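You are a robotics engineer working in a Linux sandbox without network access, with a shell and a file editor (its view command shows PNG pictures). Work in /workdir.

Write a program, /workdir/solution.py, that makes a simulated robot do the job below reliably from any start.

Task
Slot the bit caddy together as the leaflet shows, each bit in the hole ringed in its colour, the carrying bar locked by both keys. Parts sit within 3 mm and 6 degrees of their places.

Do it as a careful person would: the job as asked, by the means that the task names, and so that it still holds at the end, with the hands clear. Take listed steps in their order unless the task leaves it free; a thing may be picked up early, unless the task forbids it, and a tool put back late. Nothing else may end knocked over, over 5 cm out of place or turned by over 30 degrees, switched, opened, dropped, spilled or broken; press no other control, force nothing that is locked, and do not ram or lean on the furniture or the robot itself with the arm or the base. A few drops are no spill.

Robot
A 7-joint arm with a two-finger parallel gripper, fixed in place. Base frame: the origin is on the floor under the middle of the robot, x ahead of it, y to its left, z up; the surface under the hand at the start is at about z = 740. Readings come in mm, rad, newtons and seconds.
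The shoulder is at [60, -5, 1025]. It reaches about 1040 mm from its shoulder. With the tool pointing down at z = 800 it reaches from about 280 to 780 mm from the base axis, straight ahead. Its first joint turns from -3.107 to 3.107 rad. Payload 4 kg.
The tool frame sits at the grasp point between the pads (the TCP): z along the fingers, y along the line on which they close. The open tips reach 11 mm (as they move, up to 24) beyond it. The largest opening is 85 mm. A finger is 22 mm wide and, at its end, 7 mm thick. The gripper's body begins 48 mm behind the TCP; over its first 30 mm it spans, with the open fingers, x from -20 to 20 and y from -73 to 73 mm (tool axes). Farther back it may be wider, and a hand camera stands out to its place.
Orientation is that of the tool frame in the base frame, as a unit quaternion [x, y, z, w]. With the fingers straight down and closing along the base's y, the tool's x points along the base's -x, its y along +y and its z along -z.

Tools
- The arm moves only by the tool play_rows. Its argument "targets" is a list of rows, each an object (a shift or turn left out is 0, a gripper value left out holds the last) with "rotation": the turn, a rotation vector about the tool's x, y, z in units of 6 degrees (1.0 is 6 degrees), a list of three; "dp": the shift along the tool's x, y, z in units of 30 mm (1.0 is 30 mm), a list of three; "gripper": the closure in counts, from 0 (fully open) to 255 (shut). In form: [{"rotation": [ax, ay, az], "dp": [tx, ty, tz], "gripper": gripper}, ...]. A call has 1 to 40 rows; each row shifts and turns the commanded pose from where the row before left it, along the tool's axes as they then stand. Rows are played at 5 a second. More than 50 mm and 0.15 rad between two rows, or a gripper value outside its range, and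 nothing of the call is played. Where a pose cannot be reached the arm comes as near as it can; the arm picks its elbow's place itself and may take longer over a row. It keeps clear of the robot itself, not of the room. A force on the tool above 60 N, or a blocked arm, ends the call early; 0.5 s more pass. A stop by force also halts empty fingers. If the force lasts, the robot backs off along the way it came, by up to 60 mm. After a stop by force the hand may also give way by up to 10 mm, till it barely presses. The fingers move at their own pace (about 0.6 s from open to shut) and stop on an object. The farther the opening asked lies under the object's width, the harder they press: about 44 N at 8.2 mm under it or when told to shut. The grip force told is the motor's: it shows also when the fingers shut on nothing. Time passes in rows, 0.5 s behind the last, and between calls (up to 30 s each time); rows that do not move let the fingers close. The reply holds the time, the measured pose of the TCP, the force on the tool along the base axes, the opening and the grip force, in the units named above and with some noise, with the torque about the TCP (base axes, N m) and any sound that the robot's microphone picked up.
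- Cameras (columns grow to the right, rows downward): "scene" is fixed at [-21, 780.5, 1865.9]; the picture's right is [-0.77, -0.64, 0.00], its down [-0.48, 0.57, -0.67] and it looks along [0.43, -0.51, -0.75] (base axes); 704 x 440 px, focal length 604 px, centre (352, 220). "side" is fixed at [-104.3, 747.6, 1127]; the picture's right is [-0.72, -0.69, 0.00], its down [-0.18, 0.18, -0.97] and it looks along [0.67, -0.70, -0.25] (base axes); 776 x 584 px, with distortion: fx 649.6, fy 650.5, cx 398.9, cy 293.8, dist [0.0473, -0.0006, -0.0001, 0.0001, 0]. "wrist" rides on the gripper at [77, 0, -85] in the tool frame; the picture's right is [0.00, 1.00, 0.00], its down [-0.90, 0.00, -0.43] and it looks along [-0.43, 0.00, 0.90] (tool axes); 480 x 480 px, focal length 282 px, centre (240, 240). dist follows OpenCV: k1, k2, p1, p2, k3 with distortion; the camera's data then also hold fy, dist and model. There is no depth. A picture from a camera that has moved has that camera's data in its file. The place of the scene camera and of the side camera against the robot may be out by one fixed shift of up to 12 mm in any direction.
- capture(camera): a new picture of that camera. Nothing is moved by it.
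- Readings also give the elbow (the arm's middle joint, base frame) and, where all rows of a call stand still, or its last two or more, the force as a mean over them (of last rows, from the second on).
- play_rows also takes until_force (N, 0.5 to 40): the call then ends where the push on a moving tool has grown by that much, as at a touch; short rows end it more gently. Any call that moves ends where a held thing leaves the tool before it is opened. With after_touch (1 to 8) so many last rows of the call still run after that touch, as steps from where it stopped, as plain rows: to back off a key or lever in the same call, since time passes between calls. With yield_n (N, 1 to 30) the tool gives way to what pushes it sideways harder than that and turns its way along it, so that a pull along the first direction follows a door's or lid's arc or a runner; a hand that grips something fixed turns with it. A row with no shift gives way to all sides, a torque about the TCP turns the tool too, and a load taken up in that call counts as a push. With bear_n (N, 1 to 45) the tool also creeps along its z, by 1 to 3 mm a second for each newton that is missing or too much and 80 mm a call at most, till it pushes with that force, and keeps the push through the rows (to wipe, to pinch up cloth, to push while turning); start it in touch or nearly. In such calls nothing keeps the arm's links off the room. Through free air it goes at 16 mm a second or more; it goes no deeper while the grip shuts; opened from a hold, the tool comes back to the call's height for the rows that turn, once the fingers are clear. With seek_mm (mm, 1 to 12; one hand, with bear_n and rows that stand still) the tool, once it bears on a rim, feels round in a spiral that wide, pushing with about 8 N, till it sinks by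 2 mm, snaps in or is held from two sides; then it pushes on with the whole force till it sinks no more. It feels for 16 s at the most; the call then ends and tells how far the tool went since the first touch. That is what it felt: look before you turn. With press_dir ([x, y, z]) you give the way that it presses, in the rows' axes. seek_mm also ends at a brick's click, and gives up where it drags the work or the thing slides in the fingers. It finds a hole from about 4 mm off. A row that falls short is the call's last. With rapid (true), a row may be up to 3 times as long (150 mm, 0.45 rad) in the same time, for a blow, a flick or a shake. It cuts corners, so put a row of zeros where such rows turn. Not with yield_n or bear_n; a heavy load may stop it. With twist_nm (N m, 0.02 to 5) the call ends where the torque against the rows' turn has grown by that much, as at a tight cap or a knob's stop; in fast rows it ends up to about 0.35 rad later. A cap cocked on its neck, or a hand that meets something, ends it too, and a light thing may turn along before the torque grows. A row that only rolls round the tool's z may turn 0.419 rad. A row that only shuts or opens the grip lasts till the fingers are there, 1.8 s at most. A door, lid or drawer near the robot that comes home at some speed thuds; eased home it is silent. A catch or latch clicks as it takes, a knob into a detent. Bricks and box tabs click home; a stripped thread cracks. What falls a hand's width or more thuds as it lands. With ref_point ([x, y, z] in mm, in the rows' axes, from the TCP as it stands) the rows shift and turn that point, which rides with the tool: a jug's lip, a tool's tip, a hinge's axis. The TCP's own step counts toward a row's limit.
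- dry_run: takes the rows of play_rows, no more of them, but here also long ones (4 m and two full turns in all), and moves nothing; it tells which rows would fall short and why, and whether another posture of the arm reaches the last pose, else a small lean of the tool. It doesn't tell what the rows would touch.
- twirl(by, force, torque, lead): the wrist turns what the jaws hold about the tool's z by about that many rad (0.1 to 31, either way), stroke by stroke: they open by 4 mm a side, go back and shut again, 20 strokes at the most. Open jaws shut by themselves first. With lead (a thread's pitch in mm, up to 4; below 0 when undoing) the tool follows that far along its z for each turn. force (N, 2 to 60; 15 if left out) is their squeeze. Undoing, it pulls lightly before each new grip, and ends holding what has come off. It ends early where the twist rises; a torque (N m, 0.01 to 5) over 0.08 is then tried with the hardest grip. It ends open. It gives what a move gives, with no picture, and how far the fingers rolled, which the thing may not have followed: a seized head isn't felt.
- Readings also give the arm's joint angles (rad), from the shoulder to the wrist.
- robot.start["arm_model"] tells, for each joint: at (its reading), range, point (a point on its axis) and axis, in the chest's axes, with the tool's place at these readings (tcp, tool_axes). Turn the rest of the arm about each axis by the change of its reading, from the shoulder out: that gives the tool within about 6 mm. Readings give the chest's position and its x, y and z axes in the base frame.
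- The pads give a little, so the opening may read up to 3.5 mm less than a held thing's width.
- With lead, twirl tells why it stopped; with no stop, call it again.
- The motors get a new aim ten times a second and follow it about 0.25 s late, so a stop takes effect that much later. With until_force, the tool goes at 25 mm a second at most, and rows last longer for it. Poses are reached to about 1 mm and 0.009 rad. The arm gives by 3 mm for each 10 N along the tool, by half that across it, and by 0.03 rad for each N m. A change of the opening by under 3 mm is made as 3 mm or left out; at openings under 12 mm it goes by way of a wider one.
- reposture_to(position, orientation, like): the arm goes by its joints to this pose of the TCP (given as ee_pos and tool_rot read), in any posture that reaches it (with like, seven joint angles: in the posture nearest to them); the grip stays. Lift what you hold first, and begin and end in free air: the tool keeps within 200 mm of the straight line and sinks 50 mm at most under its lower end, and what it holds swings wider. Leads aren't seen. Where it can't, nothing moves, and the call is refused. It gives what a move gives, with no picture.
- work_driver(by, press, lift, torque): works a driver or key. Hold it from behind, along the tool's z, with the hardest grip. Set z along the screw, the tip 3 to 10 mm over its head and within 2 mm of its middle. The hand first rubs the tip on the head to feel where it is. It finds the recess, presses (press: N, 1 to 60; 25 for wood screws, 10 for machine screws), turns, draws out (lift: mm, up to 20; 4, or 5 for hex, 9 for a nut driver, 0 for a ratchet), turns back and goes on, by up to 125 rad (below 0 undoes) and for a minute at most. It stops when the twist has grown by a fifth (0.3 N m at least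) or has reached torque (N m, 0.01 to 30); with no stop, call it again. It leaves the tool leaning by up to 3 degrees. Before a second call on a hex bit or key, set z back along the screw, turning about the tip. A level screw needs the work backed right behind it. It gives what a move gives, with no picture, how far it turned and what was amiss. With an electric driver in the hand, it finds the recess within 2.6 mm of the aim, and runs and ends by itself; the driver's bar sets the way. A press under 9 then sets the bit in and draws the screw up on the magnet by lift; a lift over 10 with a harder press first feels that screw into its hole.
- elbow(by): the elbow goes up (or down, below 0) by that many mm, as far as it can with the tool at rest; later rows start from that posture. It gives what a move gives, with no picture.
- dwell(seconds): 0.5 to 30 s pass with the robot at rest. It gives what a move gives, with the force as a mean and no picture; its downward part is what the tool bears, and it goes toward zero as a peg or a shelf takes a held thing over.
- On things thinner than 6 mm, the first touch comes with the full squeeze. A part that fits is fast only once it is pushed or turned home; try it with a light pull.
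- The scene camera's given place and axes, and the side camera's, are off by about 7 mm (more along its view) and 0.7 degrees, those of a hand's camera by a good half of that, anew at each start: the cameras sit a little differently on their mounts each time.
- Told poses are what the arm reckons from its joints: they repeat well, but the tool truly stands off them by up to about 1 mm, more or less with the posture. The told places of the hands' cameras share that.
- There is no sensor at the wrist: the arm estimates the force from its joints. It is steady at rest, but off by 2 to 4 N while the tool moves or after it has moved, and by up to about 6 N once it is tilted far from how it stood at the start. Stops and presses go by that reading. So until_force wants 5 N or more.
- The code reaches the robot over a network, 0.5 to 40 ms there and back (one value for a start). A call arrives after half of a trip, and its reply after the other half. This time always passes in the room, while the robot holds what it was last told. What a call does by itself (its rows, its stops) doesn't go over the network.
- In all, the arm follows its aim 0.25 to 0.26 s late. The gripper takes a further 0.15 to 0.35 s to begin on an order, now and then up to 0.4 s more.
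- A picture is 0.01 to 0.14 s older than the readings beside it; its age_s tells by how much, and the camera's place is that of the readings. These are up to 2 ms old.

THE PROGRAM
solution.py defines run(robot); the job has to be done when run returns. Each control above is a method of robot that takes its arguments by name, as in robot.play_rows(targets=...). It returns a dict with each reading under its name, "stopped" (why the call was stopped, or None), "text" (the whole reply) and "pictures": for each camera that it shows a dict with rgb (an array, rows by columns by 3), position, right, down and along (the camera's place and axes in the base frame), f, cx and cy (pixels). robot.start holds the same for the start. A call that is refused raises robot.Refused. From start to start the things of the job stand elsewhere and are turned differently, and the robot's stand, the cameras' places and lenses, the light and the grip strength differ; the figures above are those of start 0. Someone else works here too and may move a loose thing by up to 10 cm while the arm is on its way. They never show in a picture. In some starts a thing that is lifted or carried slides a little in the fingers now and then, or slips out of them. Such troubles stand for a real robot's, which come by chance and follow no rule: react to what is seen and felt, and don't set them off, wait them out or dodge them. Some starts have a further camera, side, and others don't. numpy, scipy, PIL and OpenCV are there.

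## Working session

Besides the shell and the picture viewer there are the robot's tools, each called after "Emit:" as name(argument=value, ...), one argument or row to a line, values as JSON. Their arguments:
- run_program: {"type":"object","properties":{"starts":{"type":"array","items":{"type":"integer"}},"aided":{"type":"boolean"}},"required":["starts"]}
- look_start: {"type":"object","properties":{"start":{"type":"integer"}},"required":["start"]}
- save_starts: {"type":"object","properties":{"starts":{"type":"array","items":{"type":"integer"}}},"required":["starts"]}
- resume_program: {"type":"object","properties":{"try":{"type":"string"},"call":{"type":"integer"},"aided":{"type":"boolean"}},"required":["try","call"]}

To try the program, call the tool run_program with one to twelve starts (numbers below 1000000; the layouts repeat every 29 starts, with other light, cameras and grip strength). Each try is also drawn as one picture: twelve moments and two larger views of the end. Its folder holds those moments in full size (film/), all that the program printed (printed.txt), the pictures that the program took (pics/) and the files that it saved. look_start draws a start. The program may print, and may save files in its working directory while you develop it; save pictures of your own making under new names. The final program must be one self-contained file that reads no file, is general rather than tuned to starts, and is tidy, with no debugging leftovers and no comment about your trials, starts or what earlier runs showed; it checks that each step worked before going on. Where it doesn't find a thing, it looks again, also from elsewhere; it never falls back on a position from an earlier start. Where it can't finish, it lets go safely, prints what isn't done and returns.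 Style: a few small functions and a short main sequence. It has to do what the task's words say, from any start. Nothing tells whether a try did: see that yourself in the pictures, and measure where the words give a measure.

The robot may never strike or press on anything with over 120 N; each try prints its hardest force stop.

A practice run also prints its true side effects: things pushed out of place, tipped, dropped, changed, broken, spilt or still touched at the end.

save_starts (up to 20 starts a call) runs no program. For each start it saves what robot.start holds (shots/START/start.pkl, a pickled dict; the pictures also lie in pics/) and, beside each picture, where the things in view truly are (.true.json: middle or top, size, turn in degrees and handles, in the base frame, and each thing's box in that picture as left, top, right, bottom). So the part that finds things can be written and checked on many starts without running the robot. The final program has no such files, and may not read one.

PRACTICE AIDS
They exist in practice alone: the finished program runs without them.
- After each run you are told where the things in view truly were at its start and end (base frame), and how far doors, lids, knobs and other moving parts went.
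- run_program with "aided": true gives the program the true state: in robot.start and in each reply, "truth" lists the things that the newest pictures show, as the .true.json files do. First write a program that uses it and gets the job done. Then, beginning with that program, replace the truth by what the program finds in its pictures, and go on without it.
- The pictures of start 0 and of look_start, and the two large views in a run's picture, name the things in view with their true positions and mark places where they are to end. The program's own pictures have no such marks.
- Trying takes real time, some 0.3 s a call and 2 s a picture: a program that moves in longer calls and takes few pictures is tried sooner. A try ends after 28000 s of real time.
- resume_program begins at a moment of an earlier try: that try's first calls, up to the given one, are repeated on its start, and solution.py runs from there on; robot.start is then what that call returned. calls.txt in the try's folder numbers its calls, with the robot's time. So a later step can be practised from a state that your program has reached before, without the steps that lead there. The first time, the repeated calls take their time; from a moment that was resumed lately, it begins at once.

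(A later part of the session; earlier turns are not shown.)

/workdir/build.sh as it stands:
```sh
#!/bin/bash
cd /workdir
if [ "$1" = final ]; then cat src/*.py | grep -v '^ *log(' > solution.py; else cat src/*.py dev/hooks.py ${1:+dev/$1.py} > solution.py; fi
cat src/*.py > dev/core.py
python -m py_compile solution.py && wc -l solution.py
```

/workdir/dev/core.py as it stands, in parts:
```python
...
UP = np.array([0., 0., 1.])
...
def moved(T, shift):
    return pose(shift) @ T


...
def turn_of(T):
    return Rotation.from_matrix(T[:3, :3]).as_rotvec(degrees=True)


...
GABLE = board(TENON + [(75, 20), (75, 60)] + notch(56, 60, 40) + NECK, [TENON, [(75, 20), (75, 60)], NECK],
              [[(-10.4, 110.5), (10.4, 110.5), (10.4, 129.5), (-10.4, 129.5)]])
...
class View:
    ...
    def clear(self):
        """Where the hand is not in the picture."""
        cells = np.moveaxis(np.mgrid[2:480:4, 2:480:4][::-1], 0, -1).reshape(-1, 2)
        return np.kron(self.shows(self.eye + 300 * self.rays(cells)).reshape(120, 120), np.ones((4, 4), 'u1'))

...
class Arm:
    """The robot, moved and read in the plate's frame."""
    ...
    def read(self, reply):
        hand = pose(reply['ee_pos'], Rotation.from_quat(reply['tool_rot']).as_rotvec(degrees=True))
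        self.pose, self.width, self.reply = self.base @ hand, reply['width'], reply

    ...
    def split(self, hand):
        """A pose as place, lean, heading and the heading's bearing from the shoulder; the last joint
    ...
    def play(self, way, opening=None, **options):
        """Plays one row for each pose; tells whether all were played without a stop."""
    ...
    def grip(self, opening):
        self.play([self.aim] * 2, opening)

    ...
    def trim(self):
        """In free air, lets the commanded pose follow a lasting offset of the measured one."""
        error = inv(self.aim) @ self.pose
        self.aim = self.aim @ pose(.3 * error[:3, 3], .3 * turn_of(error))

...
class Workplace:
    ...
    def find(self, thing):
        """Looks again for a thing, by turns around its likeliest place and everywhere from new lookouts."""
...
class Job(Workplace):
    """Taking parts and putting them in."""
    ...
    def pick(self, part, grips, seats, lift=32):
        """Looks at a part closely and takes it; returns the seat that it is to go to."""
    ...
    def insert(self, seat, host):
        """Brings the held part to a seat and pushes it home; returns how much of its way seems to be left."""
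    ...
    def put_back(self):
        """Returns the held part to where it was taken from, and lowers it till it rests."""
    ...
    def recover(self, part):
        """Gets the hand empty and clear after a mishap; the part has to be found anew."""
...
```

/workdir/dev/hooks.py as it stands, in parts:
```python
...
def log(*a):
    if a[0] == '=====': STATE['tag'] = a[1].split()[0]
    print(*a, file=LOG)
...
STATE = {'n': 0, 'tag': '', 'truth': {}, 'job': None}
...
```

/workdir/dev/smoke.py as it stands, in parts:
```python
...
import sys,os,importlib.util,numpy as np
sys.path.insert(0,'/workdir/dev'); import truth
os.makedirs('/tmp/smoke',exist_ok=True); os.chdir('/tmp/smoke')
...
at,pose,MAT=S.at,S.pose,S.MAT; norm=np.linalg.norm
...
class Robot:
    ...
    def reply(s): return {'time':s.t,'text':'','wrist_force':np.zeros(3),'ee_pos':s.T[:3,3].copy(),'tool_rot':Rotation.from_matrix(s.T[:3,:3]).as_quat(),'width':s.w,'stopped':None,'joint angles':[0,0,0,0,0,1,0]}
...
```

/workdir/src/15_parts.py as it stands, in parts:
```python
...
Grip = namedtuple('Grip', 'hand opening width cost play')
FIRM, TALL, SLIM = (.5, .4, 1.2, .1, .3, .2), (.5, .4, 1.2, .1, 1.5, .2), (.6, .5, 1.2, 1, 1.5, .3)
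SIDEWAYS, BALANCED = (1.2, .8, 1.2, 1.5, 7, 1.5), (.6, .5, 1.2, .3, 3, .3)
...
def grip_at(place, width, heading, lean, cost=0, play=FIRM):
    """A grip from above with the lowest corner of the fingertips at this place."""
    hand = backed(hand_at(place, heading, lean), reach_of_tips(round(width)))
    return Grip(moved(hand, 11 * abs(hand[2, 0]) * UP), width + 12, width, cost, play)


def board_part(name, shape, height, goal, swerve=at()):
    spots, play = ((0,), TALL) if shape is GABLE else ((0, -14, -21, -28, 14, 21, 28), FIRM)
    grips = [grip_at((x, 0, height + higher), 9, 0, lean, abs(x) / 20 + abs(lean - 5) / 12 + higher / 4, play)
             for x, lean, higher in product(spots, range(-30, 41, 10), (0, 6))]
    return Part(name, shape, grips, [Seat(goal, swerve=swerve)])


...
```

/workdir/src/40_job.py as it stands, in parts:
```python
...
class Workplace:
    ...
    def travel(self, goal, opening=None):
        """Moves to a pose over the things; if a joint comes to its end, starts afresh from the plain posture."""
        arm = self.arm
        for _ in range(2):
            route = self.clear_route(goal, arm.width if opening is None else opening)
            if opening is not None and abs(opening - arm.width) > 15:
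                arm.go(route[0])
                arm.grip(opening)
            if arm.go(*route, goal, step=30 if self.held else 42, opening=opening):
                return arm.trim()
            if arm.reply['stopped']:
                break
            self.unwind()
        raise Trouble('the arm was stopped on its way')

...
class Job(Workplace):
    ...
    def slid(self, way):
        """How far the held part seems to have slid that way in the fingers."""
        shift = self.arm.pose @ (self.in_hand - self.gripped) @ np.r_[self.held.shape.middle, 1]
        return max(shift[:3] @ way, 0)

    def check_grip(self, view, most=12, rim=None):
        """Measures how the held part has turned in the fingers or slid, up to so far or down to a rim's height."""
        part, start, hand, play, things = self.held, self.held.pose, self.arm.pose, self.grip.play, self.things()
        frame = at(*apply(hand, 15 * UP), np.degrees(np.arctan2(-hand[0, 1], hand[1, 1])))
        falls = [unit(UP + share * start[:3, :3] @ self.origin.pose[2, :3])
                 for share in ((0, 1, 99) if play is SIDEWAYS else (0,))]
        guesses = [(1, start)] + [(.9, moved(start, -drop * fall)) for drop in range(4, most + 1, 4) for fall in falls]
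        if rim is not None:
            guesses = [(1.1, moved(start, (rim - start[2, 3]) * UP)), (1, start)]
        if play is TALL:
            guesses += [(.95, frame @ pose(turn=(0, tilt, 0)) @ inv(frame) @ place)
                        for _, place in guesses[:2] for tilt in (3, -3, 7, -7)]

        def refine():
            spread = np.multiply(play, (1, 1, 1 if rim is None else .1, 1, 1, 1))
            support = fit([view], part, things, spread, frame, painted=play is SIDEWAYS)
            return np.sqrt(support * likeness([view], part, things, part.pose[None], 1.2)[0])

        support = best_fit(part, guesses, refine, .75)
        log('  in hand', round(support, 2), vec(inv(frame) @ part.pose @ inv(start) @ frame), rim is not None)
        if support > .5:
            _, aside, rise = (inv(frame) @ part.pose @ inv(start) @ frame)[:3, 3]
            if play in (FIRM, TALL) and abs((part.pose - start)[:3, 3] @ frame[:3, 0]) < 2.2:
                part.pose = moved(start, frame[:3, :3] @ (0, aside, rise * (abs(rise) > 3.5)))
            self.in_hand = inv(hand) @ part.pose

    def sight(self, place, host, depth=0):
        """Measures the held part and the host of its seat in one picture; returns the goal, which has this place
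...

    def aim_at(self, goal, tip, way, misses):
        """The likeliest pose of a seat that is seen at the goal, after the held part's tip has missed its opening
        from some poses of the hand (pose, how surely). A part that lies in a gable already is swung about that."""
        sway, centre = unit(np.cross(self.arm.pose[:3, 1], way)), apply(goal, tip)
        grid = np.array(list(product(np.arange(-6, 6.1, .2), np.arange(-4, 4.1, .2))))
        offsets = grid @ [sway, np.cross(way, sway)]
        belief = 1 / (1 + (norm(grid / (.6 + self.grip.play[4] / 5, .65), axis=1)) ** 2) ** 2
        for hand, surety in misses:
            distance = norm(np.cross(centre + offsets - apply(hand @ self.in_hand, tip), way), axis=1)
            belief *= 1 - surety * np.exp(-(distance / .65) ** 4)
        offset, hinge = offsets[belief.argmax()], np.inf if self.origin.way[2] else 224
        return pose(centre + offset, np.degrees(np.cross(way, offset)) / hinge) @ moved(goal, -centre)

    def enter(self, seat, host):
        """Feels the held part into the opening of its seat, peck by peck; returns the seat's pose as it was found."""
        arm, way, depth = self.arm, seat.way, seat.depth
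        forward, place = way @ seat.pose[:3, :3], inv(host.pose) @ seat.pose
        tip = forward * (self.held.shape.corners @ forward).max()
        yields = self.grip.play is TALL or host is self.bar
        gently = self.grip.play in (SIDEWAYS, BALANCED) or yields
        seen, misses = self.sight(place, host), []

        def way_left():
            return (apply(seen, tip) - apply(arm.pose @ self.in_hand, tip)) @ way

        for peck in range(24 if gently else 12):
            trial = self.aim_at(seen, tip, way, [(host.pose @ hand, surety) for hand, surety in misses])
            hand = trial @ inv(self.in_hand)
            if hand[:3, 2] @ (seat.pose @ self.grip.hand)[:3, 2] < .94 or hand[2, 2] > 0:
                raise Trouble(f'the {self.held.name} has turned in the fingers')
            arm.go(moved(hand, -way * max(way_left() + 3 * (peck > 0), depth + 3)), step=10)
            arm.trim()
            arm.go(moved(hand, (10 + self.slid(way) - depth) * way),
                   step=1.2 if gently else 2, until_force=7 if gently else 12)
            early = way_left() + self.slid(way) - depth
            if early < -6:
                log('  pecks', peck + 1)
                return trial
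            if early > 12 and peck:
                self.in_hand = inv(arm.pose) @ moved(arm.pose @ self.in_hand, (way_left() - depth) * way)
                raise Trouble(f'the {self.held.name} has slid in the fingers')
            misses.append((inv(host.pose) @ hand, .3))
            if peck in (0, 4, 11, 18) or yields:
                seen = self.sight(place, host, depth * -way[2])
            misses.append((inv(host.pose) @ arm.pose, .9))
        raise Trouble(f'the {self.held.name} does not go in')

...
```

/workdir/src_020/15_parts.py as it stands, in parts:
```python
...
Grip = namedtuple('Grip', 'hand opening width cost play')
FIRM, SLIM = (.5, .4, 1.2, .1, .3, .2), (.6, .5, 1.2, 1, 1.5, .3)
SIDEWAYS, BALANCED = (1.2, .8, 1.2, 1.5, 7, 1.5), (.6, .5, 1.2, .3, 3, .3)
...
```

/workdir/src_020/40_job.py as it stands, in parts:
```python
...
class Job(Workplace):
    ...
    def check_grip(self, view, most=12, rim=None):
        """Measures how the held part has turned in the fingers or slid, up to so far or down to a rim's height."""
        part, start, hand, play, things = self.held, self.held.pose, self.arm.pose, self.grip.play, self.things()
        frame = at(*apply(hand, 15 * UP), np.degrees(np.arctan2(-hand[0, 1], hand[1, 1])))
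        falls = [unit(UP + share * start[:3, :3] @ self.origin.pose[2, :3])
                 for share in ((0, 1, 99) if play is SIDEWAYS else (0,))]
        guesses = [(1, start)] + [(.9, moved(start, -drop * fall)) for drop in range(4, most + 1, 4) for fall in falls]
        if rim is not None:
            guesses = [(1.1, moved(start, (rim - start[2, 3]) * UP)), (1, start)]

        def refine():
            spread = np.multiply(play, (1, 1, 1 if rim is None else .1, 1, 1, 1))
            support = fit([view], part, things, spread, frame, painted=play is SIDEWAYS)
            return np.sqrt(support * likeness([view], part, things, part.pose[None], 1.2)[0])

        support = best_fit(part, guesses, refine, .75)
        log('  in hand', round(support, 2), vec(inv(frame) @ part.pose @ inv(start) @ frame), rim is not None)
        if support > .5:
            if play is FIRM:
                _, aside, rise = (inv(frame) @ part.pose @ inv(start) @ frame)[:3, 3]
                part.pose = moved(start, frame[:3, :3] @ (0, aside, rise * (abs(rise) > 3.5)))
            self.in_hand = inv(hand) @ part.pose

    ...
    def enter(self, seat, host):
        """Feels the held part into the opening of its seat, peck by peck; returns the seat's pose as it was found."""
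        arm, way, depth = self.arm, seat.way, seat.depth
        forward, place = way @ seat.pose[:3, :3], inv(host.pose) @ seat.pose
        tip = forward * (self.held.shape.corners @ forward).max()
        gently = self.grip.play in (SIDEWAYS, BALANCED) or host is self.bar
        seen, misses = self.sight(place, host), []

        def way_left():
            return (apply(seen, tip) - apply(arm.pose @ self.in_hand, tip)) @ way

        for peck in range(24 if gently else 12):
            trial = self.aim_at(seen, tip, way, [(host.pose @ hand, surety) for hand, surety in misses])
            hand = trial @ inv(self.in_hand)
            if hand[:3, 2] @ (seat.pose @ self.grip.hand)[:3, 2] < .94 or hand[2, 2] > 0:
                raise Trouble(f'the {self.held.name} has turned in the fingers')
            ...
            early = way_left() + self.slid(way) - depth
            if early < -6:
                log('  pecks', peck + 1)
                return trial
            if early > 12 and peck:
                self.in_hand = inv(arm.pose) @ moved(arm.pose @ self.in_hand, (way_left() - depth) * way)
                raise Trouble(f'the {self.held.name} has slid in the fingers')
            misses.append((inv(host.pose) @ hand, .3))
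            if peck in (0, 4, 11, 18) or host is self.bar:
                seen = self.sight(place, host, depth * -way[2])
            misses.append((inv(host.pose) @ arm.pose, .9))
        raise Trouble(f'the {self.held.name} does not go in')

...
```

```bash
cd /workdir; cat > dev/t6.py <<'E'

# repeated gable insertions with a wrong belief of its pitch in the hand; gentle and firm pecks by turns
NOM=[at(-55,370,MAT),at(-55,425,MAT),at(133,0,MAT,90),at(70,310,MAT,90),at(130,310,MAT,90),at(-55,209,MAT),at(-55,262,MAT),at(-55,315,MAT)]+[None]*8+[at(-133,0,-14,90),at(-105,-250,MAT),at(-105,-320,MAT)]
def take_stock(self):
    STATE['tag'] = 'survey'; self.block.pose = at(30, -310, MAT)
    for p, T in zip(self.parts, NOM):
        if T is not None: p.pose, p.lost, p.rack.pose = T, False, T
Job.take_stock = take_stock
Job.stand_up_bits = lambda self: None
_go = Arm.go
def go(self, *g, **o):
    if STATE.get('firm') and o.get('step') == 1.2: o.update(step=2, until_force=12)
    return _go(self, *g, **o)
Arm.go = go
def assemble(self, name):
    if name != 'gable': return
    arm, part = self.arm, self.gables[1]; rng = np.random.default_rng(int(arm.robot.start['pictures']['wrist']['rgb'].sum()))
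    seat = None
    for trial, d in enumerate(np.repeat(rng.permutation([0, .6, .9, 1.2, 1.6, 0]) * rng.choice((-1, 1), 6), 2)):
        if arm.reply['time'] > 520: break
        log('=====', 'gable'); STATE['firm'] = trial % 2
        try:
            if seat is None: seat = self.pick(part, part.grips, part.seats)
            self.in_hand = self.gripped = pose(12 * UP) @ pose(turn=(0, d, 0)) @ pose(-12 * UP) @ self.in_hand
            left = self.insert(seat, self.plate); log('RESULT', 'firm' if trial % 2 else 'gentle', d, round(left, 1))
            arm.grip(21); arm.go(seat.pose @ self.grip.hand, step=3); arm.grip(0)
            miss = inv(arm.pose) @ seat.pose @ self.grip.hand
            self.gripped = self.in_hand = pose(miss[:3, 3] * (1, 0, 1), turn_of(miss) * (0, 1, 0)) @ inv(self.grip.hand)
            arm.go(moved(arm.aim, 45 * UP), step=8); arm.go(moved(arm.aim, (10, 20, 0)))
        except Trouble as t:
            log('TROUBLE', t); log('RESULT', 'firm' if trial % 2 else 'gentle', d, 'X'); self.recover(part); self.find(part); seat = None; part.failures.clear()
            if not part.stands: break
    if self.held: self.put_back()
Job.assemble = assemble
_run = run
def run(robot):
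    STATE['tag'] = 'cal'
    try: _run(robot)
    except Exception: log(traceback.format_exc()); print('crash', traceback.format_exc()[-300:])
E
./build.sh t6; OMP_NUM_THREADS=1 python dev/smoke.py 7 | tail -3; grep RESULT /tmp/smoke/log.txt | head -3
```

```text
1702 solution.py
The caddy is complete.
end 59 []
RESULT gentle 0.0 -4.0
RESULT firm 0.0 X
```

Emit:
run_program(
  starts=[370,301,314,369,364,318],
  aided=true,
)

```text
start 370: the program ran to its end; ended at 581 s after 340 calls; force stops 0; side effects: none; picture: runs/021_start370/film.png
truly, at the start (base frame, mm): gable end middle [495.0, 510.0, 826.0], turned 0.0 degrees; long side rail middle [620.0, 395.0, 772.0], turned -90.0 degrees; gable end middle [495.0, 455.0, 826.0], turned 0.0 degrees; long side rail middle [680.0, 395.0, 772.0], turned -90.0 degrees; tenoned rail middle [683.0, 85.0, 782.0], turned -90.0 degrees; cross divider middle [495.0, 400.0, 772.0], turned 0.0 degrees; cross divider middle [495.0, 347.0, 772.0], turned 0.0 degrees; cross divider middle [495.0, 294.0, 772.0], turned 0.0 degrees; white boring bit middle [615.0, -194.0, 795.0], turned -90.0 degrees; yellow boring bit middle [545.0, -256.0, 795.0], turned -90.0 degrees; orange boring bit middle [615.0, -318.0, 795.0], turned -90.0 degrees; red boring bit middle [545.0, -132.0, 795.0], turned -90.0 degrees; green boring bit middle [531.0, -458.0, 748.0], turned -121.0 degrees; blue boring bit middle [682.0, -150.0, 761.0], turned -19.0 degrees; purple boring bit middle [545.0, -194.0, 795.0], turned -90.0 degrees; black boring bit middle [731.0, -274.0, 756.0], turned -142.0 degrees
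truly, at the end (base frame, mm): gable end middle [497.0, 511.0, 826.0], turned 0.0 degrees; long side rail middle [620.0, 395.0, 772.0], turned -90.0 degrees; gable end middle [495.0, 455.0, 826.0], turned 0.0 degrees; long side rail middle [680.0, 395.0, 772.0], turned -90.0 degrees; tenoned rail middle [683.0, 85.0, 782.0], turned -90.0 degrees; cross divider middle [495.0, 400.0, 772.0], turned 0.0 degrees; cross divider middle [495.0, 347.0, 772.0], turned 0.0 degrees; cross divider middle [495.0, 294.0, 772.0], turned 0.0 degrees; white boring bit middle [615.0, -194.0, 795.0], turned -90.0 degrees; yellow boring bit middle [545.0, -256.0, 795.0], turned -90.0 degrees; orange boring bit middle [615.0, -318.0, 795.0], turned -90.0 degrees; red boring bit middle [545.0, -132.0, 795.0], turned -90.0 degrees; green boring bit middle [531.0, -458.0, 748.0], turned -121.0 degrees; blue boring bit middle [683.0, -150.0, 761.0], turned -19.0 degrees; purple boring bit middle [545.0, -194.0, 795.0], turned -90.0 degrees; black boring bit middle [731.0, -272.0, 752.0], turned -133.0 degrees
The caddy is complete.

start 301: the program ran to its end; ended at 527 s after 354 calls; force stops 0; side effects: none; picture: runs/021_start301/film.png
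truly, at the start (base frame, mm): gable end middle [495.0, 410.0, 826.0], turned 0.0 degrees; long side rail middle [620.0, 295.0, 772.0], turned -90.0 degrees; gable end middle [495.0, 355.0, 826.0], turned 0.0 degrees; long side rail middle [680.0, 295.0, 772.0], turned -90.0 degrees; tenoned rail middle [683.0, -15.0, 782.0], turned -90.0 degrees; cross divider middle [495.0, 300.0, 772.0], turned 0.0 degrees; cross divider middle [495.0, 247.0, 772.0], turned 0.0 degrees; cross divider middle [495.0, 194.0, 772.0], turned 0.0 degrees; white boring bit middle [615.0, -294.0, 795.0], turned -90.0 degrees; yellow boring bit middle [545.0, -356.0, 795.0], turned -90.0 degrees; orange boring bit middle [615.0, -418.0, 795.0], turned -90.0 degrees; red boring bit middle [545.0, -232.0, 795.0], turned -90.0 degrees; green boring bit middle [568.0, -461.0, 760.0], turned 81.0 degrees; blue boring bit middle [615.0, -232.0, 795.0], turned -90.0 degrees; purple boring bit middle [488.0, -257.0, 762.0], turned 21.0 degrees; black boring bit middle [615.0, -356.0, 795.0], turned -90.0 degrees
truly, at the end (base frame, mm): gable end middle [496.0, 410.0, 826.0], turned 0.0 degrees; long side rail middle [620.0, 295.0, 772.0], turned -90.0 degrees; gable end middle [495.0, 355.0, 826.0], turned 0.0 degrees; long side rail middle [680.0, 295.0, 772.0], turned -90.0 degrees; tenoned rail middle [683.0, -15.0, 782.0], turned -90.0 degrees; cross divider middle [495.0, 300.0, 772.0], turned 0.0 degrees; cross divider middle [495.0, 247.0, 772.0], turned 0.0 degrees; cross divider middle [495.0, 194.0, 772.0], turned 0.0 degrees; white boring bit middle [615.0, -294.0, 795.0], turned -90.0 degrees; yellow boring bit middle [545.0, -356.0, 795.0], turned -90.0 degrees; orange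 boring bit middle [615.0, -418.0, 795.0], turned -90.0 degrees; red boring bit middle [545.0, -232.0, 795.0], turned -90.0 degrees; green boring bit middle [569.0, -461.0, 760.0], turned 81.0 degrees; blue boring bit middle [615.0, -232.0, 795.0], turned -90.0 degrees; purple boring bit middle [488.0, -257.0, 762.0], turned 21.0 degrees; black boring bit middle [615.0, -356.0, 795.0], turned -90.0 degrees
The caddy is complete.

start 314: the program ran to its end; ended at 367 s after 210 calls; force stops 0; side effects: none; picture: runs/021_start314/film.png
truly, at the start (base frame, mm): gable end middle [495.0, 560.0, 826.0], turned 0.0 degrees; long side rail middle [620.0, 445.0, 772.0], turned -90.0 degrees; gable end middle [495.0, 505.0, 826.0], turned 0.0 degrees; long side rail middle [680.0, 445.0, 772.0], turned -90.0 degrees; tenoned rail middle [683.0, 135.0, 782.0], turned -90.0 degrees; cross divider middle [495.0, 450.0, 772.0], turned 0.0 degrees; cross divider middle [495.0, 397.0, 772.0], turned 0.0 degrees; cross divider middle [495.0, 344.0, 772.0], turned 0.0 degrees; white boring bit middle [615.0, -144.0, 795.0], turned -90.0 degrees; yellow boring bit middle [545.0, -206.0, 795.0], turned -90.0 degrees; orange boring bit middle [615.0, -268.0, 795.0], turned -90.0 degrees; red boring bit middle [545.0, -82.0, 795.0], turned -90.0 degrees; green boring bit middle [577.0, -305.0, 760.0], turned -86.0 degrees; blue boring bit middle [652.0, -61.0, 761.0], turned -155.0 degrees; purple boring bit middle [502.0, -130.0, 762.0], turned 2.0 degrees; black boring bit middle [615.0, -206.0, 795.0], turned -90.0 degrees
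truly, at the end (base frame, mm): gable end middle [496.0, 560.0, 826.0], turned 0.0 degrees; long side rail middle [620.0, 445.0, 772.0], turned -90.0 degrees; gable end middle [495.0, 505.0, 826.0], turned 0.0 degrees; long side rail middle [680.0, 445.0, 772.0], turned -90.0 degrees; tenoned rail middle [683.0, 135.0, 782.0], turned -90.0 degrees; cross divider middle [495.0, 450.0, 772.0], turned 0.0 degrees; cross divider middle [495.0, 397.0, 772.0], turned 0.0 degrees; cross divider middle [495.0, 344.0, 772.0], turned 0.0 degrees; white boring bit middle [615.0, -144.0, 795.0], turned -90.0 degrees; yellow boring bit middle [545.0, -206.0, 795.0], turned -90.0 degrees; orange boring bit middle [615.0, -268.0, 795.0], turned -90.0 degrees; red boring bit middle [545.0, -82.0, 795.0], turned -90.0 degrees; green boring bit middle [577.0, -305.0, 760.0], turned -86.0 degrees; blue boring bit middle [652.0, -61.0, 761.0], turned -155.0 degrees; purple boring bit middle [502.0, -130.0, 762.0], turned 2.0 degrees; black boring bit middle [615.0, -206.0, 795.0], turned -90.0 degrees
The caddy is complete.

start 369: the program ran to its end; ended at 560 s after 336 calls; force stops 0; side effects: none; picture: runs/021_start369/film.png
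truly, at the start (base frame, mm): gable end middle [545.0, 460.0, 826.0], turned 0.0 degrees; long side rail middle [670.0, 345.0, 772.0], turned -90.0 degrees; gable end middle [545.0, 405.0, 826.0], turned 0.0 degrees; long side rail middle [730.0, 345.0, 772.0], turned -90.0 degrees; tenoned rail middle [733.0, 35.0, 782.0], turned -90.0 degrees; cross divider middle [545.0, 350.0, 772.0], turned 0.0 degrees; cross divider middle [545.0, 297.0, 772.0], turned 0.0 degrees; cross divider middle [545.0, 244.0, 772.0], turned 0.0 degrees; white boring bit middle [665.0, -244.0, 795.0], turned -90.0 degrees; yellow boring bit middle [595.0, -306.0, 795.0], turned -90.0 degrees; orange boring bit middle [665.0, -368.0, 795.0], turned -90.0 degrees; red boring bit middle [595.0, -182.0, 795.0], turned -90.0 degrees; green boring bit middle [567.0, -414.0, 758.0], turned -149.0 degrees; blue boring bit middle [678.0, -93.0, 779.0], turned 20.0 degrees; purple boring bit middle [569.0, -231.0, 778.0], turned 143.0 degrees; black boring bit middle [665.0, -306.0, 795.0], turned -90.0 degrees
truly, at the end (base frame, mm): gable end middle [545.0, 460.0, 826.0], turned 0.0 degrees; long side rail middle [670.0, 345.0, 772.0], turned -90.0 degrees; gable end middle [545.0, 405.0, 826.0], turned 0.0 degrees; long side rail middle [730.0, 345.0, 772.0], turned -90.0 degrees; tenoned rail middle [733.0, 35.0, 782.0], turned -90.0 degrees; cross divider middle [545.0, 350.0, 772.0], turned 0.0 degrees; cross divider middle [545.0, 297.0, 772.0], turned 0.0 degrees; cross divider middle [545.0, 244.0, 772.0], turned 0.0 degrees; white boring bit middle [665.0, -244.0, 795.0], turned -90.0 degrees; yellow boring bit middle [595.0, -306.0, 795.0], turned -90.0 degrees; orange boring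 bit middle [665.0, -368.0, 795.0], turned -90.0 degrees; red boring bit middle [595.0, -182.0, 795.0], turned -90.0 degrees; green boring bit middle [567.0, -414.0, 758.0], turned -149.0 degrees; blue boring bit middle [679.0, -92.0, 779.0], turned 13.0 degrees; purple boring bit middle [567.0, -230.0, 776.0], turned 142.0 degrees; black boring bit middle [665.0, -306.0, 795.0], turned -90.0 degrees
The caddy is complete.

start 364: the program ran to its end; ended at 604 s after 365 calls; force stops 0; side effects: none; picture: runs/021_start364/film.png
truly, at the start (base frame, mm): gable end middle [495.0, 460.0, 826.0], turned 0.0 degrees; long side rail middle [620.0, 345.0, 772.0], turned -90.0 degrees; gable end middle [495.0, 405.0, 826.0], turned 0.0 degrees; long side rail middle [680.0, 345.0, 772.0], turned -90.0 degrees; tenoned rail middle [683.0, 35.0, 782.0], turned -90.0 degrees; cross divider middle [495.0, 350.0, 772.0], turned 0.0 degrees; cross divider middle [495.0, 297.0, 772.0], turned 0.0 degrees; cross divider middle [495.0, 244.0, 772.0], turned 0.0 degrees; white boring bit middle [615.0, -244.0, 795.0], turned -90.0 degrees; yellow boring bit middle [545.0, -306.0, 795.0], turned -90.0 degrees; orange boring bit middle [615.0, -368.0, 795.0], turned -90.0 degrees; red boring bit middle [545.0, -182.0, 795.0], turned -90.0 degrees; green boring bit middle [545.0, -408.0, 760.0], turned 77.0 degrees; blue boring bit middle [691.0, -182.0, 759.0], turned -90.0 degrees; purple boring bit middle [545.0, -244.0, 795.0], turned -90.0 degrees; black boring bit middle [707.0, -374.0, 757.0], turned -69.0 degrees
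truly, at the end (base frame, mm): gable end middle [496.0, 461.0, 826.0], turned 0.0 degrees; long side rail middle [620.0, 345.0, 772.0], turned -90.0 degrees; gable end middle [495.0, 405.0, 826.0], turned 0.0 degrees; long side rail middle [680.0, 345.0, 772.0], turned -90.0 degrees; tenoned rail middle [683.0, 35.0, 782.0], turned -90.0 degrees; cross divider middle [495.0, 350.0, 772.0], turned 0.0 degrees; cross divider middle [495.0, 297.0, 772.0], turned 0.0 degrees; cross divider middle [495.0, 244.0, 772.0], turned 0.0 degrees; white boring bit middle [615.0, -244.0, 795.0], turned -90.0 degrees; yellow boring bit middle [545.0, -306.0, 795.0], turned -90.0 degrees; orange boring bit middle [615.0, -368.0, 795.0], turned -90.0 degrees; red boring bit middle [545.0, -182.0, 795.0], turned -90.0 degrees; green boring bit middle [546.0, -408.0, 760.0], turned 77.0 degrees; blue boring bit middle [692.0, -183.0, 759.0], turned -90.0 degrees; purple boring bit middle [545.0, -244.0, 795.0], turned -90.0 degrees; black boring bit middle [707.0, -374.0, 757.0], turned -69.0 degrees
The caddy is complete.

start 318: the program ran to its end; ended at 429 s after 261 calls; force stops 0; side effects: none; picture: runs/021_start318/film.png
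truly, at the start (base frame, mm): gable end middle [445.0, 360.0, 826.0], turned 0.0 degrees; long side rail middle [570.0, 245.0, 772.0], turned -90.0 degrees; gable end middle [445.0, 305.0, 826.0], turned 0.0 degrees; long side rail middle [630.0, 245.0, 772.0], turned -90.0 degrees; tenoned rail middle [633.0, -65.0, 782.0], turned -90.0 degrees; cross divider middle [445.0, 250.0, 772.0], turned 0.0 degrees; cross divider middle [445.0, 197.0, 772.0], turned 0.0 degrees; cross divider middle [445.0, 144.0, 772.0], turned 0.0 degrees; white boring bit middle [565.0, -344.0, 795.0], turned -90.0 degrees; yellow boring bit middle [495.0, -406.0, 795.0], turned -90.0 degrees; orange boring bit middle [565.0, -468.0, 795.0], turned -90.0 degrees; red boring bit middle [495.0, -282.0, 795.0], turned -90.0 degrees; green boring bit middle [452.0, -486.0, 760.0], turned 175.0 degrees; blue boring bit middle [598.0, -287.0, 761.0], turned 7.0 degrees; purple boring bit middle [448.0, -329.0, 762.0], turned -149.0 degrees; black boring bit middle [663.0, -431.0, 757.0], turned 97.0 degrees
truly, at the end (base frame, mm): gable end middle [445.0, 361.0, 826.0], turned 0.0 degrees; long side rail middle [570.0, 245.0, 772.0], turned -90.0 degrees; gable end middle [445.0, 305.0, 826.0], turned 0.0 degrees; long side rail middle [630.0, 245.0, 772.0], turned -90.0 degrees; tenoned rail middle [633.0, -65.0, 782.0], turned -90.0 degrees; cross divider middle [445.0, 250.0, 772.0], turned 0.0 degrees; cross divider middle [445.0, 197.0, 772.0], turned 0.0 degrees; cross divider middle [445.0, 144.0, 772.0], turned 0.0 degrees; white boring bit middle [565.0, -344.0, 795.0], turned -90.0 degrees; yellow boring bit middle [495.0, -406.0, 795.0], turned -90.0 degrees; orange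 boring bit middle [565.0, -468.0, 795.0], turned -90.0 degrees; red boring bit middle [495.0, -282.0, 795.0], turned -90.0 degrees; green boring bit middle [452.0, -487.0, 760.0], turned 175.0 degrees; blue boring bit middle [598.0, -287.0, 761.0], turned 7.0 degrees; purple boring bit middle [448.0, -329.0, 762.0], turned -149.0 degrees; black boring bit middle [663.0, -431.0, 757.0], turned 97.0 degrees
The caddy is complete.
```

```bash
cd /workdir; python - <<'E'
import glob,re
for d in sorted(glob.glob('runs/021_*')):
    out=[]
    for sec in open(d+'/log.txt').read().split('=====')[1:]:
        r=re.search(r'RESULT (\w)\w+ (\S+) (\S+)',sec); p=re.search(r'pecks (\d+)',sec); t=re.findall(r'T held.*\] (\d+)',sec.split('TROUBLE')[0])
        if r: out.append(f"{r[1]}{r[2]}:"+('X' if r[3]=='X' else f"p{p[1]}"+(f"L{r[3]}" if abs(float(r[3]))>1.5 else ''))+f"t{max(map(int,t),default=-1)}")
    print(d[-3:],*out)
E
```

```text
301 g-0.0:p1t2 f-0.0:p1t0 g0.0:p3t0 f0.0:p2t0 g-1.2:p14t1 f-1.2:p1t1 g-0.9:p24t1 f-0.9:p5t1 g-1.6:p1t1 f-1.6:p1t2 g-0.6:p17t1 f-0.6:p1t1
314 g0.0:p1t0 f0.0:p2t0 g-0.0:p1t0 f-0.0:p1t0 g-0.9:p1t1 f-0.9:p1t1 g-1.6:p2t2 f-1.6:p2t2 g-0.6:p1t1 f-0.6:p6L1.9t3 g-1.2:p4t1 f-1.2:p1t1
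318 g-1.6:p8t2 f-1.6:p1t2 g0.9:p1t1 f0.9:p1t0 g0.0:p1t0 f0.0:p2t0 g0.6:p1t1 f0.6:p1t1 g-1.2:p5t1 f-1.2:p9t2 g0.0:p9t0 f0.0:p1t0
364 g-0.9:p13t1 f-0.9:p11t2 g-0.0:p5t0 f-0.0:p1t1 g-0.6:p11t1 f-0.6:p13t1 g-0.0:Xt4
369 g1.2:p1t1 f1.2:p6L2.0t3 g-0.0:p2t10 f-0.0:Xt9 g-1.6:p1t2 f-1.6:p5t2 g-0.0:p1t0 f-0.0:p1t0 g-0.9:p5t1 f-0.9:p3t1 g-0.6:p7t1
370 g0.0:p4t1 f0.0:p9t2 g-0.9:p13t1 f-0.9:p4t1 g1.2:Xt6 f1.2:p1t1 g1.6:p2t2 f1.6:p2t2 g0.0:Xt2
```

```bash
cd /workdir; cat > dev/pk3.py <<'E'
import sys,re,numpy as np
d,n=sys.argv[1],int(sys.argv[2]); N=int(sys.argv[3]) if len(sys.argv)>3 else 14
sec=open(f'/workdir/runs/{d}/log.txt').read().split('=====')[1:][n].split('TROUBLE')[0]; out=[]; cur=''
num=lambda s:list(map(float,re.findall(r'-?\d+\.?\d*',s)))
for l in sec.split('\n'):
    if l.startswith('  host'): cur+=' H%.1f,%.1f'%tuple(num(l)[1:3])
    if l.startswith('  in hand'): v=num(l); cur+=' I%.2f x%.1f y%.1f z%.1f p%.1f'%(v[0],-(v[1]-np.radians(v[5])*111),-v[2],v[3],v[5])
    if re.search(r"until_force': (7|12)",l):
        v=num(l[:l.index('{')]); out.append(cur); cur='aim %.1f,%.1f  e%.1f,%.1f,%.1f r%.1f,%.1f F%d,%d,%d'%(v[2]-v[5],v[3]-v[6],v[5],v[6],v[7],v[8],v[9],v[11],v[12],v[13])
    if l.startswith('   T held') and cur.startswith('aim') and ' T' not in cur: cur+=' T'+re.sub(' +',' ',l[l.index('['):])
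print('\n'.join((out+[cur])[:N]))
E
python dev/pk3.py 021_start364 6; echo; python dev/pk3.py 021_start370 8; echo; python dev/pk3.py 021_start369 3; echo; python dev/pk3.py 021_start301 6 26
```

```text
 H0.8,0.3 I0.71 x1.0 y0.1 z-1.1 p0.2
aim -3.7,112.3  e-0.4,0.3,7.7 r-0.1,0.1 F-1,0,0 T[-4.9 0.6 51.7] 0 H0.9,0.1 I0.66 x-1.3 y-0.1 z2.2 p-0.3
aim -3.4,112.2  e-0.6,0.1,8.4 r-0.1,0.1 F-1,-1,1 T[-5. 0.3 51.3] 0 H0.8,0.2 I0.67 x1.0 y0.2 z1.7 p0.7
aim -3.5,111.7  e-0.7,0.6,8.2 r-0.2,0.0 F-2,0,-1 T[-4.8 0.2 51.1] 0 H0.4,0.2 I0.68 x-6.3 y-0.1 z1.7 p-3.5
aim -5.4,112.1  e-0.3,0.3,9.3 r0.1,0.0 F-2,0,0 T[-4.5 0.6 51.7] 3 H0.6,0.0 I0.67 x0.3 y-0.2 z0.8 p-0.3
aim -4.9,112.1  e-0.5,0.3,9.3 r0.1,0.0 F-2,0,1 T[-4.8 0.6 51.7] 3 H0.6,-0.0 I0.68 x0.5 y-0.1 z0.7 p-0.1
aim -4.7,112.1  e-0.9,0.3,9.3 r-0.1,0.0 F-1,0,1 T[-4.7 0.5 51.8] 3 H0.7,0.3 I0.69 x-1.6 y0.1 z0.6 p-1.0
aim -4.6,112.3  e-0.5,-0.0,9.3 r0.0,0.0 F-1,1,1 T[-5.1 0.5 51.6] 3 H0.7,0.3 I0.67 x0.5 y0.2 z0.7 p-0.1
aim -5.0,111.5  e-0.7,0.4,9.2 r0.1,0.0 F-1,1,1 T[-4.6 0.1 51.8] 3 H0.8,-0.0 I0.69 x1.5 y-0.3 z0.7 p0.3
aim -4.3,111.8  e-0.6,0.4,9.5 r-0.1,0.0 F-3,1,1 T[-5.4 0.3 51.8] 3 H0.8,0.1 I0.72 x0.5 y0.1 z0.7 p-0.1
aim -4.2,112.5  e-0.7,-0.2,9.3 r-0.1,0.0 F-2,1,1 T[-4.4 0.4 52. ] 3 H0.8,0.0 I0.69 x-0.4 y-0.1 z0.7 p-0.7
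aim -4.1,111.8  e-0.3,0.2,9.2 r0.0,0.0 F-2,1,0 T[-4.9 0.2 51.8] 3 H1.0,0.2 I0.70 x0.3 y0.1 z0.6 p-0.2
aim -4.6,113.0  e-1.0,-0.2,9.4 r-0.0,0.0 F0,1,0 T[-4.7 -0.1 51.8] 3 H0.8,0.0 I0.70 x5.3 y0.2 z0.5 p2.7
aim -4.3,111.8  e-0.4,0.7,11.2 r0.0,-0.1 F-2,1,-1 T[-5.3 -0.2 51.8] 1 H0.5,0.2 I0.69 x-1.7 y0.1 z-1.0 p-1.0

 H0.3,0.1 I0.74 x-0.5 y-0.1 z-0.1 p-0.6
aim -3.1,112.2  e0.2,0.9,8.2 r-0.1,0.1 F1,0,0 T[-4.7 -0. 51. ] 0 H0.6,0.2 I0.68 x0.1 y-0.2 z1.6 p-0.2
aim -2.4,112.4  e0.4,0.8,9.2 r0.2,-0.2 F0,0,1 T[-4.9 -0.6 50.8] 0 H0.7,0.2 I0.66 x-2.6 y0.1 z-0.0 p-1.5
aim -3.2,112.4  e0.0,0.1,8.8 r-0.1,0.2 F0,0,2 T[-4.7 -0.6 51.3] 1 H0.4,0.1 I0.67 x-0.3 y-0.0 z1.4 p-0.5
aim -2.9,112.3  e-0.3,0.3,8.7 r-0.2,0.1 F0,0,2 T[-4.8 -0.6 51.3] 1 H0.6,0.1 I0.67 x0.9 y-0.3 z1.4 p0.6
aim -3.2,113.0  e0.2,0.2,8.6 r-0.2,0.1 F0,0,3 T[-5. -0. 51.1] 1 H0.5,0.1 I0.73 x0.1 y-0.3 z1.4 p-0.0
aim -3.9,113.1  e0.2,0.0,8.5 r-0.2,0.1 F0,-1,2 T[-4.3 -0.1 51.1] 1 H0.6,0.1 I0.66 x0.0 y0.2 z1.6 p0.0
aim -2.5,113.0  e0.4,-0.3,8.6 r0.0,-0.3 F0,0,2 T[-4.2 -0.3 51.2] 2 H0.3,0.2 I0.68 x-0.9 y0.1 z1.6 p-0.7
aim -4.7,112.8  e0.3,0.0,8.4 r0.0,-0.3 F0,0,1 T[-4.9 -0.2 51.1] 2 H0.5,0.1 I0.65 x-0.2 y-0.0 z1.7 p-0.1
aim -3.3,113.5  e0.1,-0.0,8.4 r-0.3,0.1 F-1,0,2 T[-4.8 0.2 51.2] 1 H0.5,0.2 I0.64 x2.7 y0.5 z-0.0 p1.1
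aim -3.7,112.1  e-0.1,0.4,7.6 r-0.1,0.1 F0,0,1 T[-4.2 0.4 51.3] 0 H0.6,0.2 I0.67 x-3.0 y-0.1 z2.5 p-1.6
aim -3.4,112.2  e0.2,-0.0,11.0 r0.0,0.2 F0,0,2 T[-5.1 0.3 51.2] 1 H0.3,0.3 I0.69 x1.4 y0.1 z-0.9 p0.4
aim -3.4,113.1  e-0.1,-0.4,10.9 r0.0,0.2 F0,0,2 T[-4.8 -0.2 51.2] 1 H0.3,0.3 I0.70 x1.3 y-0.3 z-0.9 p0.4
aim -4.3,113.5  e-0.3,-0.3,10.7 r-0.3,-0.2 F0,-1,3 T[-5. -0. 51.] 2 H0.7,0.2 I0.65 x0.3 y-0.1 z-0.9 p-0.1

 H0.3,0.5 I0.56 x-4.9 y0.1 z-2.1 p-3.0
aim -6.0,112.5  e3.3,0.5,29.2 r0.0,-0.3 F2,0,1 T[-9.1 0.4 74.7] 9 H0.2,0.6 I0.73 x-4.4 y-0.1 z-17.1 p-1.9
aim -6.1,112.7  e5.3,0.1,25.7 r0.1,-0.8 F1,0,-1 T[-9.9 0.3 73.9] 8

 H-0.1,-0.2 I0.70 x1.6 y-0.2 z0.0 p0.8
aim -4.0,112.0  e0.7,-0.0,8.7 r-0.2,0.1 F0,1,1 T[-4.8 -0.3 50.6] 1 H0.0,-0.0 I0.76 x0.8 y-0.1 z1.4 p0.3
aim -3.8,112.2  e0.6,-0.0,8.7 r-0.2,-0.0 F-1,0,0 T[-5.1 -0.1 50.6] 1 H-0.1,-0.0 I0.75 x0.7 y-0.1 z1.4 p0.1
aim -4.0,112.4  e0.2,0.1,8.4 r0.1,-0.3 F1,0,0 T[-4.6 0.5 50.5] 1 H0.0,0.0 I0.75 x0.7 y0.1 z1.4 p0.0
aim -4.1,112.2  e0.1,0.2,8.6 r0.1,-0.3 F1,0,1 T[-4.5 0.4 50.7] 1 H-0.0,0.1 I0.75 x0.9 y0.0 z1.3 p0.3
aim -4.7,112.3  e0.0,0.2,8.5 r0.1,-0.3 F0,0,1 T[-4.7 0.5 50.5] 1 H0.2,0.0 I0.77 x1.0 y-0.2 z1.3 p0.2
aim -2.6,112.3  e0.4,-0.1,8.9 r0.1,0.2 F-1,2,1 T[-4.9 0.2 50.8] 1 H-0.2,0.1 I0.76 x0.7 y0.3 z1.2 p-0.0
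aim -4.7,112.1  e-0.0,-0.1,7.7 r0.1,0.2 F-1,1,0 T[-4.4 0. 50.7] 1 H-0.1,0.1 I0.75 x0.5 y0.2 z2.2 p0.0
aim -4.4,111.7  e0.1,0.4,7.9 r0.1,0.2 F-1,0,1 T[-4.6 0.1 49.9] 1 H0.0,0.2 I0.75 x0.4 y-0.2 z2.2 p-0.0
aim -4.9,113.2  e0.6,0.1,8.4 r-0.2,-0.1 F0,0,1 T[-5. -0. 50.5] 1 H0.0,0.0 I0.78 x1.0 y0.0 z1.3 p0.3
aim -4.3,111.6  e0.4,0.7,8.8 r-0.2,-0.1 F0,1,1 T[-4.5 -0. 50.8] 1 H0.1,0.2 I0.76 x0.6 y0.1 z1.0 p-0.0
aim -2.4,111.7  e0.7,-0.2,9.0 r0.1,0.1 F0,-1,1 T[-5.5 0.5 50.6] 1 H0.2,0.2 I0.76 x1.2 y0.0 z1.2 p0.4
aim -3.5,113.5  e1.3,0.3,9.4 r0.5,-0.0 F0,1,0 T[-5. 0.1 50.2] 1 H0.1,0.2 I0.74 x1.9 y-0.1 z0.6 p0.9
aim -2.6,113.2  e0.4,0.2,8.6 r-0.4,-0.0 F0,0,0 T[-5. -0. 50.4] 1 H0.4,0.0 I0.78 x1.9 y0.1 z1.3 p0.6
aim -2.7,111.1  e0.1,0.7,8.6 r0.1,-0.4 F0,0,2 T[-4.9 -0.2 50.4] 1 H0.3,-0.0 I0.76 x1.3 y-0.3 z1.5 p0.3
aim -2.7,113.4  e0.7,-0.2,8.6 r0.1,-0.0 F0,1,1 T[-4.3 0.2 50.7] 1 H-0.0,0.1 I0.75 x1.1 y0.5 z1.3 p0.3
aim -4.5,111.4  e0.8,0.4,8.7 r0.2,-0.1 F0,1,1 T[-4.7 -0.1 50.6] 1 H0.3,0.1 I0.75 x0.8 y-0.2 z1.3 p0.2
aim -4.2,111.0  e1.2,-0.4,9.5 r0.1,0.1 F0,1,0 T[-5.1 -0.4 50.3] 1 H0.2,0.1 I0.77 x1.0 y0.3 z0.5 p0.3
aim -4.3,111.5  e0.5,0.1,8.9 r0.1,0.1 F-1,0,0 T[-4.4 -0.4 50.9] 1 H-0.1,0.1 I0.76 x0.9 y-0.2 z1.2 p0.2
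aim -5.1,111.4  e0.2,0.3,7.3 r0.1,0.1 F0,0,0 T[-4.2 -0.3 50.5] 1 H0.3,0.0 I0.73 x2.2 y0.1 z2.7 p1.4
aim -2.6,111.3  e0.5,0.1,8.6 r0.1,0.1 F0,1,1 T[-5.1 0.4 50.6] 1 H0.3,0.0 I0.75 x1.7 y-0.2 z1.3 p0.6
aim -4.2,113.6  e1.1,0.1,9.4 r0.1,0.1 F1,2,1 T[-5. -0.3 50.3] 1 H0.2,-0.0 I0.78 x0.8 y-0.0 z0.5 p0.1
aim -4.9,113.2  e0.5,-0.4,7.9 r-0.0,0.2 F-1,-1,0 T[-4.7 -0.3 50.8] 1 H0.2,-0.0 I0.75 x0.6 y0.0 z2.1 p0.1
aim -4.0,110.8  e0.1,0.7,8.6 r0.2,0.1 F0,1,0 T[-4.2 0.6 50.6] 1 H0.2,-0.0 I0.76 x0.3 y-0.1 z1.5 p-0.3
aim -5.7,112.8  e0.2,-0.3,0.0 r0.1,0.1 F0,0,0 T[-4.6 -0.5 50.1] 1
aim -5.7,112.8  e1.5,-0.3,3.5 r0.1,0.2 F-1,0,7 T[-4.8 -0.5 50.6] 0
```

```bash
cd /workdir; cat > dev/_e.py <<'E'
import sys; sys.path.insert(0,'/workdir/dev'); from sub import sub
sub('15_parts.py',"FIRM, TALL, SLIM = (.5, .4, 1.2, .1, .3, .2), (.5, .4, 1.2, .1, 1.5, .2), (.6, .5, 1.2, 1, 1.5, .3)","FIRM, SLIM = (.5, .4, 1.2, .1, .3, .2), (.6, .5, 1.2, 1, 1.5, .3)",
'''    spots, play = ((0,), TALL) if shape is GABLE else ((0, -14, -21, -28, 14, 21, 28), FIRM)
    grips = [grip_at((x, 0, height + higher), 9, 0, lean, abs(x) / 20 + abs(lean - 5) / 12 + higher / 4, play)
''','''    spots = (0,) if shape is GABLE else (0, -14, -21, -28, 14, 21, 28)
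    grips = [grip_at((x, 0, height + higher), 9, 0, lean, abs(x) / 20 + abs(lean - 5) / 12 + higher / 4)
''')
sub('40_job.py','''        if play is TALL:
            guesses += [(.95, frame @ pose(turn=(0, tilt, 0)) @ inv(frame) @ place)
                        for _, place in guesses[:2] for tilt in (3, -3, 7, -7)]
''','','''            _, aside, rise = (inv(frame) @ part.pose @ inv(start) @ frame)[:3, 3]
            if play in (FIRM, TALL) and abs((part.pose - start)[:3, 3] @ frame[:3, 0]) < 2.2:
''','''            if play is FIRM:
                _, aside, rise = (inv(frame) @ part.pose @ inv(start) @ frame)[:3, 3]
''','''        yields = self.grip.play is TALL or host is self.bar
        gently = self.grip.play in (SIDEWAYS, BALANCED) or yields
''','''        gently = self.grip.play in (SIDEWAYS, BALANCED) or host is self.bar
        swings = self.held in self.gables and host is self.plate
''',"            if peck in (0, 4, 11, 18) or yields:","            if peck in (0, 4, 11, 18) or host is self.bar:",
'''            arm.trim()
            arm.go(moved(hand, (10''','''            arm.trim()
            if swings:
                self.swing_in(trial)
            arm.go(moved(hand, (10''',
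'''    def aim_at(self, goal, tip, way, misses):
        """The likeliest pose of a seat that is seen at the goal, after the held part's tip has missed its opening
        from some poses of the hand (pose, how surely). A part that lies in a gable already is swung about that."""
''','''    def aim_at(self, goal, tip, way, doubt, misses):
        """The likeliest pose of a seat that is seen at the goal, with some doubt along the pads, after the held part's
        tip has missed it from some poses of the hand (pose, how surely). A bar that lies in a gable swings in that."""
''',"(.6 + self.grip.play[4] / 5, .65)","(doubt, .65)",
'''            trial = self.aim_at(seen, tip, way, [(host''','''            trial = self.aim_at(seen, tip, way, doubt, [(host''',
'''        seen, misses = self.sight(place, host), []
''','''        seen, doubt, misses = self.sight(place, host), .15 if swings else .6 + self.grip.play[4] / 5, []
''',
'''    def enter(self, seat, host):
''','''    def swing_in(self, goal):
        """Dips a corner of a gable's tenon into its slot, draws it against the slot's end and rights it there."""
        arm, side, low = self.arm, -np.sign(goal[0, 0]), 15 - self.slid(-UP)

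        def hand(ahead, height, tilt):
            corner = pose((side * (30 + ahead), 0, height), (0, side * tilt, 0))
            return goal @ corner @ at(-30 * side) @ inv(self.in_hand)

        arm.go(hand(-6, 26, 8), step=3, until_force=15)
        arm.go(hand(-6, low, 8), step=1.5, until_force=9)
        low += (arm.aim - hand(-6, low, 8))[2, 3]
        arm.go(hand(5, low, 8), hand(3, low, 0), step=2, until_force=25)

    def enter(self, seat, host):
''')
s=open('/workdir/dev/t6.py').read()
s=s[:s.index('_go = Arm.go')]+s[s.index('def assemble'):]
s=s.replace("np.repeat(rng.permutation([0, .6, .9, 1.2, 1.6, 0]) * rng.choice((-1, 1), 6), 2)","rng.permutation([0, 0, 0, 0, .8, -.8, 1.4, -1.4, 2, -2, 2.6, -2.6, 1, -1])")
s=s.replace("STATE['firm'] = trial % 2","y, z = rng.choice((0, 0, .7, -.7)), rng.choice((0, 0, -3, 2))").replace("'firm' if trial % 2 else 'gentle', d,","'sw', f'{d}/{y}/{z}',")
s=s.replace("self.gripped = pose(12 * UP) @","self.gripped = pose((0, y, 12 + z)) @")
open('/workdir/dev/t6.py','w').write(s)
E
python dev/_e.py; ./build.sh t3;  OMP_NUM_THREADS=1 python dev/smoke.py 7 | tail -2; ./build.sh t6; OMP_NUM_THREADS=1 python dev/smoke.py 7 | tail -3; grep -B9 -m1 RESULT /tmp/smoke/log.txt | cut -c1-120
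```

```text
1697 solution.py
The caddy is complete.
end 1076 ['gab', 'gab', 'ten', 'sid', 'sid', 'div', 'div', 'div', 'bla', 'pur', 'blu', 'gre', 'red', 'ora', 'yel', 'whi', 'bar', 'key', 'key']
1709 solution.py
The caddy is complete.
end 63 []
  in hand 0.92 [0. 0. 0. 0. 0. 0.] False
 26.8 n2 [ -4.3 112.  146. ] e[-0.  0. -0.][0. 0. 0.] F[0. 0. 0.] w9     
 28.7 n7 [-16.  112.  134.4] e[ 0.  0. -0.][-0. -0.  0.] F[0. 0. 0.] w9  {'until_force': 15}   
 31.0 n9 [-16.  112.  123.4] e[ 0.  0. -0.][-0. -0.  0.] F[0. 0. 0.] w9  {'until_force': 9}   
 35.1 n18 [ -7.3 112.  121. ] e[ 0.  0. -0.][0. 0. 0.] F[0. 0. 0.] w9  {'until_force': 25}   
 36.4 n4 [ -4.3 112.  116. ] e[ 0.  0. -0.][0. 0. 0.] F[0. 0. 0.] w9  {'until_force': 12}   
  pecks 1
 38.1 n6 [ -4.3 112.  102. ] e[ 0.  0. -0.][0. 0. 0.] F[0. 0. 0.] w9  {'until_force': 12}   
  left -4.0
RESULT sw 0.0/0.0/0 -4.0
```

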